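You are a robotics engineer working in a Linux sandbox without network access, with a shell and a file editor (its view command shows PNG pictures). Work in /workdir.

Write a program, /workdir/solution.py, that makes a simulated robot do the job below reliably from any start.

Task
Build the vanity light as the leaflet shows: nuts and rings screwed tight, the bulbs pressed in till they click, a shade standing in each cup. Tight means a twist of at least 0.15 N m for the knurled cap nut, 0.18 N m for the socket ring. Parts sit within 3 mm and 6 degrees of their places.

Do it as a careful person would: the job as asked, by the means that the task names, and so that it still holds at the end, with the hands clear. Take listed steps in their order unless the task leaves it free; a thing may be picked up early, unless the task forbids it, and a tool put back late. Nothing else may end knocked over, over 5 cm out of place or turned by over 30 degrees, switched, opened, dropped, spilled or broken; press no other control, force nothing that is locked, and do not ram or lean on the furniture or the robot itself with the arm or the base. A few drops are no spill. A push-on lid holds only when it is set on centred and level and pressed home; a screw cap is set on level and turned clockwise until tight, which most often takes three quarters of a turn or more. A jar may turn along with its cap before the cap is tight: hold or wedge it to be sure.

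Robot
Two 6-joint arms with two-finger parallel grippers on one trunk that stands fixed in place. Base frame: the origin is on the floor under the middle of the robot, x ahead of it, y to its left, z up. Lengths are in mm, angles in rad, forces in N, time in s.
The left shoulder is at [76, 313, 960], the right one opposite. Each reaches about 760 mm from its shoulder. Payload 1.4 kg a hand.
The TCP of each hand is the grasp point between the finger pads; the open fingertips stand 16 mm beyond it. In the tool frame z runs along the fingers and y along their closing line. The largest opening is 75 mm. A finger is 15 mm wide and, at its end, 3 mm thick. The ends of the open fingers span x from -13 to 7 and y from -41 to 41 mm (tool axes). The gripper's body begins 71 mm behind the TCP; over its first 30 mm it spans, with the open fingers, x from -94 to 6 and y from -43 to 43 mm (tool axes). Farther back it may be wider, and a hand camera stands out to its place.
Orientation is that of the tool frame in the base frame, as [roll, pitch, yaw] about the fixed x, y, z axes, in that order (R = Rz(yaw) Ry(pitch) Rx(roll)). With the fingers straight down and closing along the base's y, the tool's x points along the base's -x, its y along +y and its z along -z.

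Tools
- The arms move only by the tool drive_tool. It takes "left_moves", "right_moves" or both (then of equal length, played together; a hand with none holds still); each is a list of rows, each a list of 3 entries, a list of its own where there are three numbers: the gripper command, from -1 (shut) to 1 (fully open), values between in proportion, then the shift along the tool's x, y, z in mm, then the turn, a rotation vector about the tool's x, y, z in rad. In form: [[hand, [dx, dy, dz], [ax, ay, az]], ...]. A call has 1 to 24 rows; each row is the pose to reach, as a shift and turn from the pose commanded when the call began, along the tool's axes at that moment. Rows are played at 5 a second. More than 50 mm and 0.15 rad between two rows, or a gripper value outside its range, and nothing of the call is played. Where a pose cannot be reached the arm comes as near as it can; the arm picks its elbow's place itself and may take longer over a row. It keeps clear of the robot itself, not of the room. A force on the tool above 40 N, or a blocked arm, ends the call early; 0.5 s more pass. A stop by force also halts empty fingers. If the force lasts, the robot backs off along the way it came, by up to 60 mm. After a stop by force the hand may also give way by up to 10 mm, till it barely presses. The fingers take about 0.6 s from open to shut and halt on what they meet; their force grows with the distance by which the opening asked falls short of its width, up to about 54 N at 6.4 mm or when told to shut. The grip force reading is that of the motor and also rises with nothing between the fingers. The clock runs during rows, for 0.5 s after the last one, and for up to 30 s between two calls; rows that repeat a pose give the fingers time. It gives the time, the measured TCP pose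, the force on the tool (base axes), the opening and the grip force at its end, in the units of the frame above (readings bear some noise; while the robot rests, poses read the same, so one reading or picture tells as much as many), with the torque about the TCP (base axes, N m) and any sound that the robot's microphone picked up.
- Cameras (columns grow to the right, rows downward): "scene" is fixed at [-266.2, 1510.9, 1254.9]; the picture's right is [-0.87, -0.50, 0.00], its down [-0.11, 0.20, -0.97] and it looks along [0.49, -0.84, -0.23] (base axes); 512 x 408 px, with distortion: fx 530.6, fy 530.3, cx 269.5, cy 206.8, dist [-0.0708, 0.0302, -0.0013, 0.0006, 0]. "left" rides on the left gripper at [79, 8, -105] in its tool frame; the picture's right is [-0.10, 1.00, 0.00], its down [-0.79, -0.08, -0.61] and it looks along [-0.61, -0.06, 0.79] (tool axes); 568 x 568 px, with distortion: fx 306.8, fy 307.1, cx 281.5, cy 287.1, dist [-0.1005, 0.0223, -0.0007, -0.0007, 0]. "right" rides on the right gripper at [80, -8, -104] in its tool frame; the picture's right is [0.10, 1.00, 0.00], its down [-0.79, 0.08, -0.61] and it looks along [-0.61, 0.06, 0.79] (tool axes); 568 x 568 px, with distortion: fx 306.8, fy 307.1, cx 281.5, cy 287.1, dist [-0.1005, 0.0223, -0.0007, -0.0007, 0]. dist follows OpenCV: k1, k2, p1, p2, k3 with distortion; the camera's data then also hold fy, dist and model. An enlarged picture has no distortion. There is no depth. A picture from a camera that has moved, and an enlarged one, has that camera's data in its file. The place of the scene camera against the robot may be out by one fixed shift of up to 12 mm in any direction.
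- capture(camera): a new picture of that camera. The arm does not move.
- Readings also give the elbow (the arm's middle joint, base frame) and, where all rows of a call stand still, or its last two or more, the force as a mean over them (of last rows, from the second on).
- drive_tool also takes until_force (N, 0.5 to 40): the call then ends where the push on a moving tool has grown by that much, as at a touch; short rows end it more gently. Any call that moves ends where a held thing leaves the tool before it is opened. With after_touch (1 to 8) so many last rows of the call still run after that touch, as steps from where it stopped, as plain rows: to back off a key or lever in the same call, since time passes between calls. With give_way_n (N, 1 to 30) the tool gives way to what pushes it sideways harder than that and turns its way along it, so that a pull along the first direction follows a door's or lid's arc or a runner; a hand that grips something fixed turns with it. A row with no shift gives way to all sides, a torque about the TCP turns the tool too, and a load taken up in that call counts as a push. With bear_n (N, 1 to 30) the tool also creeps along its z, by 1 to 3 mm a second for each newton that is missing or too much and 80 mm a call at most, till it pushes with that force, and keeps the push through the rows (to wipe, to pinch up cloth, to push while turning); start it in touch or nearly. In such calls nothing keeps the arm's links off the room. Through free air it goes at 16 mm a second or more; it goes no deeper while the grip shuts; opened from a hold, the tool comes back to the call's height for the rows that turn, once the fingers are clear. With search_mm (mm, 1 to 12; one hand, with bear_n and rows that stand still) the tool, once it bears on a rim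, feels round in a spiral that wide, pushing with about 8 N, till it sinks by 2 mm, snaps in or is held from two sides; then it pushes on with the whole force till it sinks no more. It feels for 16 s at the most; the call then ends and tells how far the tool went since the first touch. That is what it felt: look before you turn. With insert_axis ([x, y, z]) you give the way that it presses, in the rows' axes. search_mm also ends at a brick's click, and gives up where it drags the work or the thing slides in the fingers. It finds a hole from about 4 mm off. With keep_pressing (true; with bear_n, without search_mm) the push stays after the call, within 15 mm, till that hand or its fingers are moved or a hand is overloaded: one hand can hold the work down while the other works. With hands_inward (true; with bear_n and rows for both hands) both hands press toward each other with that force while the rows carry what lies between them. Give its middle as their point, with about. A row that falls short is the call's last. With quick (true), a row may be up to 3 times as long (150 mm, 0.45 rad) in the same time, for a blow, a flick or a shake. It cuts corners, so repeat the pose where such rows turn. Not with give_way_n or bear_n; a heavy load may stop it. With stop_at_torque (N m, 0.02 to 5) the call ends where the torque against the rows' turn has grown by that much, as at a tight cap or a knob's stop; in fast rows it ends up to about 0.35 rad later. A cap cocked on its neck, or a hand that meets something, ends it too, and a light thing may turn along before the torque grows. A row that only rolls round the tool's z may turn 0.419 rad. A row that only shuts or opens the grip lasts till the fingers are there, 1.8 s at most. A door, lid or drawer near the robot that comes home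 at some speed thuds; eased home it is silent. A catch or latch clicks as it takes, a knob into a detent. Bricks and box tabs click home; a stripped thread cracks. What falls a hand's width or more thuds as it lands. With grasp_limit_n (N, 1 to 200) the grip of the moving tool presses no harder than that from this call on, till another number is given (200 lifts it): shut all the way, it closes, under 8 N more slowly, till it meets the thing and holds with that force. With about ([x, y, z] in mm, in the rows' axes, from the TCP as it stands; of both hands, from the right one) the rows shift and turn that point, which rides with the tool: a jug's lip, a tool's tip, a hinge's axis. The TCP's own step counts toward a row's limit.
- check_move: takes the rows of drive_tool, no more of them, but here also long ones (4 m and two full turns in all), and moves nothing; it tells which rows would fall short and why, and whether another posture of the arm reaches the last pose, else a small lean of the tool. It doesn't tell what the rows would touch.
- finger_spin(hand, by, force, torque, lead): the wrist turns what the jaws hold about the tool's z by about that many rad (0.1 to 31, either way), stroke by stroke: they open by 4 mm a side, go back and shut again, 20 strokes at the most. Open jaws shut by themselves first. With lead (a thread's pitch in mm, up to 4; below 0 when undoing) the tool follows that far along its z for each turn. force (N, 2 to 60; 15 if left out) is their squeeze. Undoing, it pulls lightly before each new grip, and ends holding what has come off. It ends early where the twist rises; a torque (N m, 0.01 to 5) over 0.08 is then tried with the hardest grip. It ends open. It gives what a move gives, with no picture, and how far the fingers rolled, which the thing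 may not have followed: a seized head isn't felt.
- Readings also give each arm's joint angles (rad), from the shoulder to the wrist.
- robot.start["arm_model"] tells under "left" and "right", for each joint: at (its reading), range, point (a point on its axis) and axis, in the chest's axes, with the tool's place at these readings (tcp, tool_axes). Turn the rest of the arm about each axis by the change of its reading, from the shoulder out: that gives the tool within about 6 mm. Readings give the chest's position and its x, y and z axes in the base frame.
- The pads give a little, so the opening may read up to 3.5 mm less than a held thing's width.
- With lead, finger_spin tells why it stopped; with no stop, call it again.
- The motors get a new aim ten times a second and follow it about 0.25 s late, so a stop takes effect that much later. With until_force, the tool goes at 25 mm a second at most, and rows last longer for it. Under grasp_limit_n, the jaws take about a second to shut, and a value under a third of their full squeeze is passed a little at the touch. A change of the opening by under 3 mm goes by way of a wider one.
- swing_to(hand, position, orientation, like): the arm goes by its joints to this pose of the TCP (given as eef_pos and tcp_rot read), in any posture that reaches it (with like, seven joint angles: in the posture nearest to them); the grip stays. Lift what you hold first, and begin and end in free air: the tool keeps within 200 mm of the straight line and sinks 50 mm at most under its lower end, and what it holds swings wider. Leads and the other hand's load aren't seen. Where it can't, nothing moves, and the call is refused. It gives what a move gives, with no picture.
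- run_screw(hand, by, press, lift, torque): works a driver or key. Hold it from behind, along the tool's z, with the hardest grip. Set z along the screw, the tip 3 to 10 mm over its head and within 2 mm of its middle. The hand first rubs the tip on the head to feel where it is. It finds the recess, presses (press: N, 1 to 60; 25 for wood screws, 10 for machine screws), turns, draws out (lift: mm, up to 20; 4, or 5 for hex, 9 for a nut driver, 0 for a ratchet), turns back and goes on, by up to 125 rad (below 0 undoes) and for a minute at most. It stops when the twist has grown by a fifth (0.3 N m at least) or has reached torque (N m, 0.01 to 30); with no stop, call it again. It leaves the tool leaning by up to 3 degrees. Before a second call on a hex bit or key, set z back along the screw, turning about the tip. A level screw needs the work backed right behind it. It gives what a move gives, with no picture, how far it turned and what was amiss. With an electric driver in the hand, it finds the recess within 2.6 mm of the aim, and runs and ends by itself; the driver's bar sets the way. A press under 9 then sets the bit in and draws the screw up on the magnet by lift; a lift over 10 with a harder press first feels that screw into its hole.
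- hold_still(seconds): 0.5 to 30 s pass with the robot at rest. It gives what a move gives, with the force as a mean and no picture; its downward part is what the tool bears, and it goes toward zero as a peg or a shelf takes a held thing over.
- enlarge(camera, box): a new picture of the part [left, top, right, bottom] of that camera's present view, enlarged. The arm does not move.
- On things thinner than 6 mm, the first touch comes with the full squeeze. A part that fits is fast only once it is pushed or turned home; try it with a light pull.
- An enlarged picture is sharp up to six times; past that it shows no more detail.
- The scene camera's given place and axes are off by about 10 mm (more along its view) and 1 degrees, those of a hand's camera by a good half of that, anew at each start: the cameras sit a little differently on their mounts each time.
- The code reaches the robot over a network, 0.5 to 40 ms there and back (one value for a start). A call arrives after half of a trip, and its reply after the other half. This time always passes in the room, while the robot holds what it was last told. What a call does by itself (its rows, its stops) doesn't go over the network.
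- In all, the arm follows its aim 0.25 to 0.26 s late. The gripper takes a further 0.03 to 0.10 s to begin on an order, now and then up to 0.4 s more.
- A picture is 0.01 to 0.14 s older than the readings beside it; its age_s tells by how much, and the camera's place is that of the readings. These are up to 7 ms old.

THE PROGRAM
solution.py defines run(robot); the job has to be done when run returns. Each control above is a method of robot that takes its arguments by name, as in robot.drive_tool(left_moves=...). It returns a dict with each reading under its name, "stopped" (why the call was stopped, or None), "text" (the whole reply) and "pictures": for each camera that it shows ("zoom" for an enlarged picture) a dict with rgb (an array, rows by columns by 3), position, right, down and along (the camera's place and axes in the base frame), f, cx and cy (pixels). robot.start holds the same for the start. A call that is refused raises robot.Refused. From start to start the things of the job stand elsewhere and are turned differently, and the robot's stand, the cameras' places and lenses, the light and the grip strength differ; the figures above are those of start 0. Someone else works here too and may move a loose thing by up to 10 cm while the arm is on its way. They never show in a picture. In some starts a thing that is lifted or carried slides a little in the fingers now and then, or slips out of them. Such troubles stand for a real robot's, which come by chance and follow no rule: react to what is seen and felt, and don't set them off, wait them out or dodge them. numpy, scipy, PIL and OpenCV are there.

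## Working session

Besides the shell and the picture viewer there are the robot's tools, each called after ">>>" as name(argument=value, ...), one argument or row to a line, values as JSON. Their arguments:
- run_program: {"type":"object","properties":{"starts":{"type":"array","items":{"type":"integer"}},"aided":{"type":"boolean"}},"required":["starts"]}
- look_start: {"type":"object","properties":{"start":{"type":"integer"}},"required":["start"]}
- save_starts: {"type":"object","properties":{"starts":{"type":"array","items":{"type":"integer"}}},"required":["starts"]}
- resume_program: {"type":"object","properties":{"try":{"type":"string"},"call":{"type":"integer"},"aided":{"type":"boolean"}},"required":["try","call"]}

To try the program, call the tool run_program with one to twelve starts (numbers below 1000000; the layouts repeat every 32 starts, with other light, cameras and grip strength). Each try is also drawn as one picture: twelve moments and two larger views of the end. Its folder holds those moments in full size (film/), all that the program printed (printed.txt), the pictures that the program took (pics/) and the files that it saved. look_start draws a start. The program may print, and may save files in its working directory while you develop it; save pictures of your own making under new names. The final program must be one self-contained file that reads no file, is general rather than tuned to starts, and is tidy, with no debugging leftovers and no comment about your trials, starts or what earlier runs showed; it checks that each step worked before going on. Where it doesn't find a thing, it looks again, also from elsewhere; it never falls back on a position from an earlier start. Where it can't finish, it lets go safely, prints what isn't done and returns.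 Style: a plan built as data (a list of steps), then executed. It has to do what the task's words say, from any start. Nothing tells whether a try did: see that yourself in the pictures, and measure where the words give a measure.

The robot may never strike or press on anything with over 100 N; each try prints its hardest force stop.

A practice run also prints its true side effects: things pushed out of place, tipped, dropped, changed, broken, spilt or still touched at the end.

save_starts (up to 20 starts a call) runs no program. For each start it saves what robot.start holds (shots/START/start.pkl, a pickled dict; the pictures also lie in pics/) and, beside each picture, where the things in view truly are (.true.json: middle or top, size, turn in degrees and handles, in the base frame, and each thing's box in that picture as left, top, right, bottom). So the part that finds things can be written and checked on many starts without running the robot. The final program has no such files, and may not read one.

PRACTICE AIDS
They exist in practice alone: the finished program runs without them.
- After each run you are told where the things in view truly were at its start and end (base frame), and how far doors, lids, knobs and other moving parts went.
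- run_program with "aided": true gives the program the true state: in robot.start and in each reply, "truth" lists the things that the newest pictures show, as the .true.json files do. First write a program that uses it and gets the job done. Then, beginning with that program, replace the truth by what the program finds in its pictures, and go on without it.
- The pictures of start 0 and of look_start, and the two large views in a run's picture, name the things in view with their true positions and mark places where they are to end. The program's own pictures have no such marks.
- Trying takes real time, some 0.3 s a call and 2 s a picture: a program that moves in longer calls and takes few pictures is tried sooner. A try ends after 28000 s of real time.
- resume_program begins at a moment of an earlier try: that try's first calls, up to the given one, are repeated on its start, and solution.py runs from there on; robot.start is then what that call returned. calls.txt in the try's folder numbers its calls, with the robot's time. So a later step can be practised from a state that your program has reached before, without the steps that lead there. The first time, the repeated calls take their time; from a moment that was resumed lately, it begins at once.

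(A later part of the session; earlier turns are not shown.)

>>> run_program(
  starts=[96,128,131,135,137,141,110,142,174,134],
  aided=true,
)

```text
start 96: the program ran to its end; ended at 192 s after 98 calls; force stops 0; side effects: none; picture: runs/045_start96/film.png
truly, at the start (base frame, mm): cover bar middle [380.0, 45.0, 744.0], turned -90.0 degrees; stem sleeve middle [364.0, 270.0, 750.0], turned -100.0 degrees; shade cup middle [435.0, 274.0, 748.0], turned -89.0 degrees; opal shade middle [520.0, -196.0, 782.0], turned -145.0 degrees; stem sleeve middle [461.0, 131.0, 750.0], turned -12.0 degrees; shade cup middle [561.0, 300.0, 748.0], turned 107.0 degrees; opal shade middle [383.0, -212.0, 782.0], turned 157.0 degrees; stem sleeve middle [522.0, 231.0, 750.0], turned 3.0 degrees; shade cup middle [727.0, 310.0, 748.0], turned -179.0 degrees; opal shade middle [490.0, -286.0, 782.0], turned 73.0 degrees; knurled cap nut middle [447.0, 49.0, 749.0], turned -113.0 degrees; knurled cap nut middle [394.0, -282.0, 749.0], turned -144.0 degrees; socket ring middle [608.0, -263.0, 753.0], turned 114.0 degrees; capsule bulb middle [548.0, -29.0, 766.0], turned -46.0 degrees; socket ring middle [487.0, -93.0, 753.0], turned -99.0 degrees; capsule bulb middle [474.0, -24.0, 766.0], turned 168.0 degrees
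truly, at the end (base frame, mm): cover bar middle [590.0, 19.0, 774.0], turned -90.0 degrees; stem sleeve middle [364.0, 270.0, 750.0], turned -100.0 degrees; shade cup middle [435.0, 274.0, 748.0], turned -89.0 degrees; opal shade middle [520.0, -196.0, 782.0], turned -145.0 degrees; stem sleeve middle [461.0, 131.0, 750.0], turned -12.0 degrees; shade cup middle [561.0, 300.0, 748.0], turned 107.0 degrees; opal shade middle [383.0, -212.0, 782.0], turned 157.0 degrees; stem sleeve middle [522.0, 231.0, 750.0], turned 3.0 degrees; shade cup middle [727.0, 310.0, 748.0], turned -179.0 degrees; opal shade middle [490.0, -286.0, 782.0], turned 73.0 degrees; knurled cap nut middle [447.0, 49.0, 749.0], turned -113.0 degrees; knurled cap nut middle [394.0, -282.0, 749.0], turned -144.0 degrees; socket ring middle [608.0, -263.0, 753.0], turned 114.0 degrees; capsule bulb middle [548.0, -29.0, 766.0], turned -46.0 degrees; socket ring middle [487.0, -93.0, 753.0], turned -99.0 degrees; capsule bulb middle [474.0, -24.0, 766.0], turned 168.0 degrees
END True 191.8 cpu 60

start 128: the program ran to its end; ended at 192 s after 97 calls; force stops 0; side effects: none; picture: runs/045_start128/film.png
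truly, at the start (base frame, mm): cover bar middle [380.0, 45.0, 744.0], turned -90.0 degrees; stem sleeve middle [364.0, 270.0, 750.0], turned -100.0 degrees; shade cup middle [435.0, 274.0, 748.0], turned -89.0 degrees; opal shade middle [520.0, -196.0, 782.0], turned -145.0 degrees; stem sleeve middle [461.0, 131.0, 750.0], turned -12.0 degrees; shade cup middle [561.0, 300.0, 748.0], turned 107.0 degrees; opal shade middle [383.0, -212.0, 782.0], turned 157.0 degrees; stem sleeve middle [522.0, 231.0, 750.0], turned 3.0 degrees; shade cup middle [727.0, 310.0, 748.0], turned -179.0 degrees; opal shade middle [490.0, -286.0, 782.0], turned 73.0 degrees; knurled cap nut middle [447.0, 49.0, 749.0], turned -113.0 degrees; knurled cap nut middle [394.0, -282.0, 749.0], turned -144.0 degrees; socket ring middle [608.0, -263.0, 753.0], turned 114.0 degrees; capsule bulb middle [548.0, -29.0, 766.0], turned -46.0 degrees; socket ring middle [487.0, -93.0, 753.0], turned -99.0 degrees; capsule bulb middle [474.0, -24.0, 766.0], turned 168.0 degrees
truly, at the end (base frame, mm): cover bar middle [590.0, 19.0, 774.0], turned -90.0 degrees; shade cup middle [435.0, 274.0, 748.0], turned -89.0 degrees; opal shade middle [520.0, -196.0, 782.0], turned -145.0 degrees; stem sleeve middle [461.0, 131.0, 750.0], turned -12.0 degrees; shade cup middle [561.0, 300.0, 748.0], turned 107.0 degrees; opal shade middle [383.0, -212.0, 782.0], turned 157.0 degrees; stem sleeve middle [522.0, 231.0, 750.0], turned 3.0 degrees; shade cup middle [727.0, 310.0, 748.0], turned -179.0 degrees; opal shade middle [490.0, -286.0, 782.0], turned 73.0 degrees; knurled cap nut middle [447.0, 49.0, 749.0], turned -113.0 degrees; knurled cap nut middle [394.0, -282.0, 749.0], turned -144.0 degrees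; socket ring middle [608.0, -263.0, 753.0], turned 114.0 degrees; capsule bulb middle [548.0, -29.0, 766.0], turned -46.0 degrees; socket ring middle [487.0, -93.0, 753.0], turned -99.0 degrees; capsule bulb middle [474.0, -24.0, 766.0], turned 168.0 degrees; capsule bulb middle [546.0, 60.0, 766.0], turned -76.0 degrees
END True 192.2 cpu 59

start 131: the program ran to its end; ended at 200 s after 89 calls; force stops 0; side effects: none; picture: runs/045_start131/film.png
truly, at the start (base frame, mm): cover bar middle [368.0, 14.0, 744.0], turned -87.0 degrees; stem sleeve middle [503.0, 117.0, 750.0], turned 64.0 degrees; shade cup middle [401.0, 312.0, 748.0], turned -80.0 degrees; opal shade middle [368.0, -206.0, 782.0], turned -130.0 degrees; stem sleeve middle [442.0, 121.0, 750.0], turned 5.0 degrees; shade cup middle [506.0, 192.0, 748.0], turned -146.0 degrees; opal shade middle [473.0, -256.0, 782.0], turned 137.0 degrees; stem sleeve middle [555.0, 266.0, 750.0], turned 162.0 degrees; shade cup middle [685.0, 299.0, 748.0], turned -140.0 degrees; opal shade middle [587.0, -258.0, 782.0], turned 42.0 degrees; knurled cap nut middle [530.0, -20.0, 749.0], turned 139.0 degrees; knurled cap nut middle [671.0, -292.0, 749.0], turned -147.0 degrees; socket ring middle [443.0, -62.0, 753.0], turned -29.0 degrees; capsule bulb middle [632.0, -77.0, 766.0], turned -83.0 degrees; socket ring middle [546.0, -177.0, 753.0], turned 168.0 degrees; capsule bulb middle [430.0, -188.0, 766.0], turned 149.0 degrees
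truly, at the end (base frame, mm): cover bar middle [590.0, 20.0, 774.0], turned -90.0 degrees; stem sleeve middle [503.0, 117.0, 750.0], turned 64.0 degrees; shade cup middle [401.0, 312.0, 748.0], turned -80.0 degrees; opal shade middle [368.0, -206.0, 782.0], turned -130.0 degrees; stem sleeve middle [442.0, 121.0, 750.0], turned 5.0 degrees; shade cup middle [506.0, 192.0, 748.0], turned -146.0 degrees; opal shade middle [473.0, -256.0, 782.0], turned 137.0 degrees; stem sleeve middle [555.0, 266.0, 750.0], turned 162.0 degrees; shade cup middle [685.0, 299.0, 748.0], turned -140.0 degrees; opal shade middle [587.0, -258.0, 782.0], turned 42.0 degrees; knurled cap nut middle [530.0, -20.0, 749.0], turned 139.0 degrees; knurled cap nut middle [671.0, -292.0, 749.0], turned -147.0 degrees; socket ring middle [443.0, -62.0, 753.0], turned -29.0 degrees; capsule bulb middle [481.0, -130.0, 766.0], turned -142.0 degrees; socket ring middle [546.0, -177.0, 753.0], turned 168.0 degrees; capsule bulb middle [430.0, -188.0, 766.0], turned 149.0 degrees
END True 200.4 cpu 94

start 135: the program ran to its end; ended at 148 s after 69 calls; force stops 0; side effects: none; picture: runs/045_start135/film.png
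truly, at the start (base frame, mm): cover bar middle [362.0, -94.0, 744.0], turned -91.0 degrees; stem sleeve middle [488.0, 120.0, 750.0], turned 16.0 degrees; shade cup middle [483.0, 199.0, 748.0], turned -75.0 degrees; opal shade middle [437.0, -401.0, 782.0], turned -23.0 degrees; stem sleeve middle [538.0, -11.0, 750.0], turned 102.0 degrees; shade cup middle [585.0, 182.0, 748.0], turned 116.0 degrees; opal shade middle [539.0, -348.0, 782.0], turned -103.0 degrees; stem sleeve middle [429.0, -103.0, 750.0], turned -87.0 degrees; shade cup middle [752.0, 201.0, 748.0], turned 22.0 degrees; opal shade middle [452.0, -250.0, 782.0], turned -102.0 degrees; knurled cap nut middle [437.0, 64.0, 749.0], turned -51.0 degrees; knurled cap nut middle [428.0, -312.0, 749.0], turned -113.0 degrees; socket ring middle [433.0, -41.0, 753.0], turned -102.0 degrees; capsule bulb middle [549.0, -166.0, 766.0], turned -112.0 degrees; socket ring middle [352.0, -341.0, 753.0], turned -35.0 degrees; capsule bulb middle [530.0, -102.0, 766.0], turned -112.0 degrees
truly, at the end (base frame, mm): cover bar middle [590.0, -81.0, 774.0], turned -90.0 degrees; stem sleeve middle [488.0, 120.0, 750.0], turned 16.0 degrees; shade cup middle [483.0, 199.0, 748.0], turned -75.0 degrees; opal shade middle [437.0, -401.0, 782.0], turned -23.0 degrees; stem sleeve middle [538.0, -11.0, 750.0], turned 102.0 degrees; shade cup middle [585.0, 182.0, 748.0], turned 116.0 degrees; opal shade middle [539.0, -348.0, 782.0], turned -103.0 degrees; stem sleeve middle [429.0, -103.0, 750.0], turned -87.0 degrees; shade cup middle [752.0, 201.0, 748.0], turned 22.0 degrees; opal shade middle [452.0, -250.0, 782.0], turned -102.0 degrees; knurled cap nut middle [437.0, 64.0, 749.0], turned -51.0 degrees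; knurled cap nut middle [428.0, -312.0, 749.0], turned -113.0 degrees; socket ring middle [433.0, -41.0, 753.0], turned -102.0 degrees; capsule bulb middle [549.0, -166.0, 766.0], turned -112.0 degrees; socket ring middle [352.0, -341.0, 753.0], turned -35.0 degrees; capsule bulb middle [530.0, -102.0, 766.0], turned -112.0 degrees
END True 148.2 cpu 40

start 137: the program ran to its end; ended at 177 s after 89 calls; force stops 0; side effects: none; picture: runs/045_start137/film.png
truly, at the start (base frame, mm): cover bar middle [369.0, -19.0, 744.0], turned -88.0 degrees; stem sleeve middle [362.0, 201.0, 750.0], turned 179.0 degrees; shade cup middle [435.0, 238.0, 748.0], turned 87.0 degrees; opal shade middle [489.0, -228.0, 782.0], turned -6.0 degrees; stem sleeve middle [454.0, 146.0, 750.0], turned -116.0 degrees; shade cup middle [523.0, 249.0, 748.0], turned -82.0 degrees; opal shade middle [536.0, -304.0, 782.0], turned 120.0 degrees; stem sleeve middle [447.0, -51.0, 750.0], turned -29.0 degrees; shade cup middle [627.0, 245.0, 748.0], turned 92.0 degrees; opal shade middle [613.0, -264.0, 782.0], turned -86.0 degrees; knurled cap nut middle [433.0, 13.0, 749.0], turned 116.0 degrees; knurled cap nut middle [680.0, -300.0, 749.0], turned -47.0 degrees; socket ring middle [458.0, -308.0, 753.0], turned 3.0 degrees; capsule bulb middle [456.0, 64.0, 766.0], turned -91.0 degrees; socket ring middle [463.0, -155.0, 753.0], turned 8.0 degrees; capsule bulb middle [614.0, 179.0, 766.0], turned -80.0 degrees
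truly, at the end (base frame, mm): cover bar middle [590.0, -30.0, 774.0], turned -90.0 degrees; stem sleeve middle [362.0, 201.0, 750.0], turned 179.0 degrees; shade cup middle [435.0, 238.0, 748.0], turned 87.0 degrees; opal shade middle [489.0, -228.0, 782.0], turned -6.0 degrees; stem sleeve middle [454.0, 146.0, 750.0], turned -116.0 degrees; shade cup middle [523.0, 249.0, 748.0], turned -82.0 degrees; opal shade middle [536.0, -304.0, 782.0], turned 120.0 degrees; stem sleeve middle [447.0, -51.0, 750.0], turned -29.0 degrees; shade cup middle [627.0, 245.0, 748.0], turned 92.0 degrees; opal shade middle [613.0, -264.0, 782.0], turned -86.0 degrees; knurled cap nut middle [433.0, 13.0, 749.0], turned 116.0 degrees; knurled cap nut middle [680.0, -300.0, 749.0], turned -47.0 degrees; socket ring middle [458.0, -308.0, 753.0], turned 3.0 degrees; capsule bulb middle [456.0, 64.0, 766.0], turned -91.0 degrees; socket ring middle [463.0, -155.0, 753.0], turned 8.0 degrees; capsule bulb middle [614.0, 179.0, 766.0], turned -80.0 degrees
END True 177.4 cpu 43

start 141: the program ran to its end; ended at 169 s after 80 calls; force stops 0; side effects: none; picture: runs/045_start141/film.png
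truly, at the start (base frame, mm): cover bar middle [371.0, -99.0, 744.0], turned -90.0 degrees; stem sleeve middle [467.0, 222.0, 750.0], turned -80.0 degrees; shade cup middle [372.0, 211.0, 748.0], turned -59.0 degrees; opal shade middle [432.0, -365.0, 782.0], turned -99.0 degrees; stem sleeve middle [404.0, 115.0, 750.0], turned 120.0 degrees; shade cup middle [530.0, 182.0, 748.0], turned -90.0 degrees; opal shade middle [511.0, -301.0, 782.0], turned -134.0 degrees; stem sleeve middle [498.0, 56.0, 750.0], turned -83.0 degrees; shade cup middle [619.0, 222.0, 748.0], turned 147.0 degrees; opal shade middle [735.0, -337.0, 782.0], turned 154.0 degrees; knurled cap nut middle [522.0, 105.0, 749.0], turned -36.0 degrees; knurled cap nut middle [442.0, 12.0, 749.0], turned 12.0 degrees; socket ring middle [436.0, -112.0, 753.0], turned 84.0 degrees; socket ring middle [457.0, -183.0, 753.0], turned -119.0 degrees; capsule bulb middle [590.0, -316.0, 766.0], turned -21.0 degrees; socket ring middle [341.0, -335.0, 753.0], turned 116.0 degrees
truly, at the end (base frame, mm): cover bar middle [590.0, -80.0, 774.0], turned -90.0 degrees; stem sleeve middle [467.0, 222.0, 750.0], turned -80.0 degrees; shade cup middle [372.0, 211.0, 748.0], turned -59.0 degrees; opal shade middle [432.0, -365.0, 782.0], turned -99.0 degrees; stem sleeve middle [404.0, 115.0, 750.0], turned 120.0 degrees; shade cup middle [530.0, 182.0, 748.0], turned -90.0 degrees; opal shade middle [511.0, -301.0, 782.0], turned -134.0 degrees; stem sleeve middle [498.0, 56.0, 750.0], turned -83.0 degrees; shade cup middle [619.0, 222.0, 748.0], turned 147.0 degrees; opal shade middle [735.0, -337.0, 782.0], turned 154.0 degrees; knurled cap nut middle [522.0, 105.0, 749.0], turned -36.0 degrees; knurled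 cap nut middle [442.0, 12.0, 749.0], turned 12.0 degrees; socket ring middle [436.0, -112.0, 753.0], turned 84.0 degrees; capsule bulb middle [738.0, 177.0, 766.0], turned 118.0 degrees; socket ring middle [457.0, -183.0, 753.0], turned -119.0 degrees; capsule bulb middle [590.0, -316.0, 766.0], turned -21.0 degrees
END True 169.4 cpu 60

start 110: the program ran to its end; ended at 168 s after 87 calls; force stops 0; side effects: none; picture: runs/045_start110/film.png
truly, at the start (base frame, mm): cover bar middle [424.0, -3.0, 744.0], turned -90.0 degrees; stem sleeve middle [566.0, 180.0, 750.0], turned 12.0 degrees; shade cup middle [414.0, 260.0, 748.0], turned 41.0 degrees; opal shade middle [544.0, -197.0, 782.0], turned -22.0 degrees; stem sleeve middle [492.0, -124.0, 750.0], turned -36.0 degrees; shade cup middle [633.0, 252.0, 748.0], turned 169.0 degrees; opal shade middle [770.0, -302.0, 782.0], turned 87.0 degrees; stem sleeve middle [496.0, 73.0, 750.0], turned -99.0 degrees; shade cup middle [741.0, 241.0, 748.0], turned 120.0 degrees; opal shade middle [635.0, -258.0, 782.0], turned -13.0 degrees; knurled cap nut middle [490.0, 293.0, 749.0], turned -106.0 degrees; knurled cap nut middle [480.0, -260.0, 749.0], turned -109.0 degrees; socket ring middle [571.0, -333.0, 753.0], turned 11.0 degrees; capsule bulb middle [497.0, -49.0, 766.0], turned 142.0 degrees; socket ring middle [537.0, -279.0, 753.0], turned -13.0 degrees; socket ring middle [396.0, -309.0, 753.0], turned 81.0 degrees
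truly, at the end (base frame, mm): cover bar middle [640.0, -31.0, 774.0], turned -90.0 degrees; stem sleeve middle [566.0, 180.0, 750.0], turned 12.0 degrees; shade cup middle [414.0, 260.0, 748.0], turned 41.0 degrees; opal shade middle [544.0, -197.0, 782.0], turned -22.0 degrees; stem sleeve middle [492.0, -124.0, 750.0], turned -36.0 degrees; shade cup middle [633.0, 252.0, 748.0], turned 169.0 degrees; opal shade middle [770.0, -302.0, 782.0], turned 87.0 degrees; stem sleeve middle [496.0, 73.0, 750.0], turned -99.0 degrees; shade cup middle [741.0, 241.0, 748.0], turned 120.0 degrees; opal shade middle [635.0, -258.0, 782.0], turned -13.0 degrees; knurled cap nut middle [490.0, 293.0, 749.0], turned -106.0 degrees; knurled cap nut middle [480.0, -260.0, 749.0], turned -109.0 degrees; socket ring middle [571.0, -333.0, 753.0], turned 11.0 degrees; capsule bulb middle [497.0, -49.0, 766.0], turned 142.0 degrees; socket ring middle [537.0, -279.0, 753.0], turned -13.0 degrees; capsule bulb middle [444.0, -329.0, 766.0], turned 115.0 degrees
END True 167.5 cpu 47

start 142: the program ran to its end; ended at 171 s after 87 calls; force stops 0; side effects: none; picture: runs/045_start142/film.png
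truly, at the start (base frame, mm): cover bar middle [424.0, -3.0, 744.0], turned -90.0 degrees; stem sleeve middle [566.0, 180.0, 750.0], turned 12.0 degrees; shade cup middle [414.0, 260.0, 748.0], turned 41.0 degrees; opal shade middle [544.0, -197.0, 782.0], turned -22.0 degrees; stem sleeve middle [492.0, -124.0, 750.0], turned -36.0 degrees; shade cup middle [633.0, 252.0, 748.0], turned 169.0 degrees; opal shade middle [770.0, -302.0, 782.0], turned 87.0 degrees; stem sleeve middle [496.0, 73.0, 750.0], turned -99.0 degrees; shade cup middle [741.0, 241.0, 748.0], turned 120.0 degrees; opal shade middle [635.0, -258.0, 782.0], turned -13.0 degrees; knurled cap nut middle [490.0, 293.0, 749.0], turned -106.0 degrees; knurled cap nut middle [480.0, -260.0, 749.0], turned -109.0 degrees; socket ring middle [571.0, -333.0, 753.0], turned 11.0 degrees; capsule bulb middle [497.0, -49.0, 766.0], turned 142.0 degrees; socket ring middle [537.0, -279.0, 753.0], turned -13.0 degrees; capsule bulb middle [444.0, -329.0, 766.0], turned 115.0 degrees
truly, at the end (base frame, mm): cover bar middle [641.0, -31.0, 774.0], turned -90.0 degrees; stem sleeve middle [566.0, 180.0, 750.0], turned 12.0 degrees; shade cup middle [414.0, 260.0, 748.0], turned 41.0 degrees; opal shade middle [544.0, -197.0, 782.0], turned -22.0 degrees; stem sleeve middle [492.0, -124.0, 750.0], turned -36.0 degrees; shade cup middle [633.0, 252.0, 748.0], turned 169.0 degrees; opal shade middle [770.0, -302.0, 782.0], turned 87.0 degrees; stem sleeve middle [496.0, 73.0, 750.0], turned -99.0 degrees; shade cup middle [741.0, 241.0, 748.0], turned 120.0 degrees; opal shade middle [635.0, -258.0, 782.0], turned -13.0 degrees; knurled cap nut middle [490.0, 293.0, 749.0], turned -106.0 degrees; knurled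 cap nut middle [480.0, -260.0, 749.0], turned -109.0 degrees; socket ring middle [571.0, -333.0, 753.0], turned 11.0 degrees; capsule bulb middle [497.0, -49.0, 766.0], turned 142.0 degrees; socket ring middle [537.0, -279.0, 753.0], turned -13.0 degrees; capsule bulb middle [444.0, -329.0, 766.0], turned 115.0 degrees
END True 170.6 cpu 45

start 174: the program ran to its end; ended at 171 s after 87 calls; force stops 0; side effects: none; picture: runs/045_start174/film.png
truly, at the start (base frame, mm): cover bar middle [424.0, -3.0, 744.0], turned -90.0 degrees; stem sleeve middle [566.0, 180.0, 750.0], turned 12.0 degrees; shade cup middle [414.0, 260.0, 748.0], turned 41.0 degrees; opal shade middle [544.0, -197.0, 782.0], turned -22.0 degrees; stem sleeve middle [492.0, -124.0, 750.0], turned -36.0 degrees; shade cup middle [633.0, 252.0, 748.0], turned 169.0 degrees; opal shade middle [770.0, -302.0, 782.0], turned 87.0 degrees; stem sleeve middle [496.0, 73.0, 750.0], turned -99.0 degrees; shade cup middle [741.0, 241.0, 748.0], turned 120.0 degrees; opal shade middle [635.0, -258.0, 782.0], turned -13.0 degrees; knurled cap nut middle [490.0, 293.0, 749.0], turned -106.0 degrees; knurled cap nut middle [480.0, -260.0, 749.0], turned -109.0 degrees; socket ring middle [571.0, -333.0, 753.0], turned 11.0 degrees; capsule bulb middle [497.0, -49.0, 766.0], turned 142.0 degrees; socket ring middle [537.0, -279.0, 753.0], turned -13.0 degrees; capsule bulb middle [444.0, -329.0, 766.0], turned 115.0 degrees
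truly, at the end (base frame, mm): cover bar middle [640.0, -31.0, 774.0], turned -90.0 degrees; stem sleeve middle [566.0, 180.0, 750.0], turned 12.0 degrees; shade cup middle [414.0, 260.0, 748.0], turned 41.0 degrees; opal shade middle [544.0, -197.0, 782.0], turned -22.0 degrees; stem sleeve middle [492.0, -124.0, 750.0], turned -36.0 degrees; shade cup middle [633.0, 252.0, 748.0], turned 169.0 degrees; opal shade middle [770.0, -302.0, 782.0], turned 87.0 degrees; stem sleeve middle [496.0, 73.0, 750.0], turned -99.0 degrees; shade cup middle [741.0, 241.0, 748.0], turned 120.0 degrees; opal shade middle [635.0, -258.0, 782.0], turned -13.0 degrees; knurled cap nut middle [490.0, 293.0, 749.0], turned -106.0 degrees; knurled cap nut middle [480.0, -260.0, 749.0], turned -109.0 degrees; socket ring middle [571.0, -333.0, 753.0], turned 11.0 degrees; capsule bulb middle [497.0, -49.0, 766.0], turned 142.0 degrees; socket ring middle [537.0, -279.0, 753.0], turned -13.0 degrees; capsule bulb middle [444.0, -329.0, 766.0], turned 115.0 degrees
END True 170.9 cpu 45

start 134: the program ran to its end; ended at 146 s after 70 calls; force stops 0; side effects: none; picture: runs/045_start134/film.png
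truly, at the start (base frame, mm): cover bar middle [320.0, 18.0, 744.0], turned -92.0 degrees; stem sleeve middle [421.0, 198.0, 750.0], turned 55.0 degrees; shade cup middle [411.0, 294.0, 748.0], turned -81.0 degrees; opal shade middle [334.0, -223.0, 782.0], turned -55.0 degrees; stem sleeve middle [279.0, 282.0, 750.0], turned 109.0 degrees; shade cup middle [689.0, 299.0, 748.0], turned 118.0 degrees; opal shade middle [485.0, -270.0, 782.0], turned -76.0 degrees; stem sleeve middle [486.0, 0.0, 750.0], turned 26.0 degrees; shade cup middle [590.0, 293.0, 748.0], turned -81.0 degrees; opal shade middle [567.0, -254.0, 782.0], turned 15.0 degrees; knurled cap nut middle [402.0, 108.0, 749.0], turned -177.0 degrees; knurled cap nut middle [407.0, -251.0, 749.0], turned -170.0 degrees; socket ring middle [425.0, -204.0, 753.0], turned 2.0 degrees; capsule bulb middle [507.0, 233.0, 766.0], turned 138.0 degrees; socket ring middle [454.0, -105.0, 753.0], turned 84.0 degrees; capsule bulb middle [326.0, 241.0, 766.0], turned -7.0 degrees
truly, at the end (base frame, mm): cover bar middle [540.0, 21.0, 774.0], turned -90.0 degrees; stem sleeve middle [421.0, 198.0, 750.0], turned 55.0 degrees; shade cup middle [411.0, 294.0, 748.0], turned -81.0 degrees; opal shade middle [334.0, -223.0, 782.0], turned -55.0 degrees; stem sleeve middle [279.0, 282.0, 750.0], turned 109.0 degrees; shade cup middle [689.0, 299.0, 748.0], turned 118.0 degrees; opal shade middle [485.0, -270.0, 782.0], turned -76.0 degrees; stem sleeve middle [486.0, 0.0, 750.0], turned 26.0 degrees; shade cup middle [590.0, 293.0, 748.0], turned -81.0 degrees; opal shade middle [567.0, -254.0, 782.0], turned 15.0 degrees; knurled cap nut middle [402.0, 108.0, 749.0], turned -177.0 degrees; knurled cap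 nut middle [407.0, -251.0, 749.0], turned -170.0 degrees; socket ring middle [425.0, -204.0, 753.0], turned 2.0 degrees; capsule bulb middle [507.0, 233.0, 766.0], turned 138.0 degrees; socket ring middle [454.0, -105.0, 753.0], turned 84.0 degrees; capsule bulb middle [326.0, 241.0, 766.0], turned -7.0 degrees
END True 146.0 cpu 44
```

```bash
cd /workdir/runs; for d in 045*; do awk -v d="$d" '/STEP 1 put on the bar/{on=1} on && />> choice/{c=$0; sub(/.*choice/,"",c)} on && />> roll/{r=$0; sub(/.*roll/,"",r); r=substr(r,1,11)} on && />> dragged/{x=$0; sub(/.*dragged/,"",x); print d, c, r, "|", x} on && />> lowered/{l=$0; sub(/.*lowered/,"",l); n++} on && /PRINT END/{print "    lowered",n,l}' $d/log.txt; done | sed 's/\[ */[/g; s/  */ /g; s/045_start//' | cut -c1-170
```

```text
110 right 14.42 34.38 [-45.34 1.78 10.11] 0.09 2.736 | 1 [-0.2 -0.93 -14.89 -0.25 -0.99 -0.07] [0.9, -0.2, 0.9] 
 lowered 3 18.00 [-0.72 -2.07 20.63] TRUE [0. -1.] foot 48 tilt 6 yaw -90 BEL [-0.2 -0.7] 50.5
128 right 5.44 34.38 [-25.34 0.9 15.06] 0.09 1.664 | 1 [-0.05 -0. -15.5 -0.22 -0.51 -0.05] [-1.2, -0.5, 1.1] 
 lowered 4 8.00 [-0.7 -0.58 6.82] TRUE [0. -1.] foot 34 tilt 5 yaw -90 BEL [-0.4 -0.7] 36.6
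131 left 11.31 34.38 [65.34 -0. 19.66] 0.09 1.774 | 1 [1.2 2.28 -4.52 -0.23 -0.89 0.58] [-8.1, -1.0, 0.1] 
 lowered 4 0 [0.24 -0.6 2.13] TRUE [0. 0.] foot 30 tilt 5 yaw -90 BEL [0. 0.2] 32.0
134 left 4.04 34.38 [25.34 -0. 19.66] 0.09 1.064 | 1 [0.97 2.96 -10.46 0.22 -0.49 0.5 ] [-3.0, -1.5, 1.7] 
 lowered 5 0 [0.16 -0.18 2.2 ] TRUE [0. 1.] foot 30 tilt 5 yaw -90 BEL [-0.4 0.2] 32.0
135 right 8.66 34.38 [-25.34 0. 19.66] 0.09 2.999 | 1 [0.49 0.13 -12.66 -0.25 -0.8 0.08] [-3.5, -1.2, -0.4] 
 lowered 4 0 [0.13 -1.05 0.99] TRUE [0. -1.] foot 30 tilt 6 yaw -90 BEL [0.6 0.1] 30.9
137 right 5.09 34.38 [-25.34 0.9 15.06] 0.09 1.155 | 1 [-0.31 0.24 -14.34 -0.1 -0.72 -0.05] [0.1, 0.7, 0.3] 
 lowered 4 0 [0.49 0.5 1.56] TRUE [0. 0.] foot 30 tilt 5 yaw -90 BEL [-1. 0.5] 31.3
141 right 8.07 34.38 [-25.34 0. 19.66] 0.09 2.834 | 1 [-0.32 0.09 -14.03 -0.09 -0.91 0.06] [-1.1, -0.2, -1.1] 
 lowered 5 0 [-0.13 -1.37 2.37] TRUE [0. 0.] foot 30 tilt 6 yaw -90 BEL [0.8 -0.1] 32.3
142 right 13.93 34.38 [-45.34 1.78 10.11] 0.09 2.461 | 1 [-0.34 -0.34 -17.85 -0.28 -0.72 -0.01] [1.7, 1.1, 0.0] 
 lowered 3 20.00 [-0.91 -2.43 19.76] TRUE [0. -1.] foot 47 tilt 6 yaw -90 BEL [0.2 -0.9] 49.7
174 right 13.31 34.38 [-45.34 1.78 10.11] 0.09 2.378 | 1 [0.99 0.24 -9.81 -0.1 -1.6 -0.11] [-2.0, -0.4, 3.3] 
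 lowered 3 20.00 [-0.89 -2.57 21.95] TRUE [0. -1.] foot 49 tilt 6 yaw -90 BEL [0.2 -0.9] 51.9
96 right 5.49 34.38 [-25.34 0.9 15.06] 0.09 1.496 | 1 [0.03 -0.81 -19.68 -0.45 -0.84 -0.15] [-5.6, -3.2, -0.5] 
 lowered 4 10.00 [-0.28 -1.44 10.99] TRUE [0. -1.] foot 38 tilt 5 yaw -90 BEL [0. -0.3] 40.9
```

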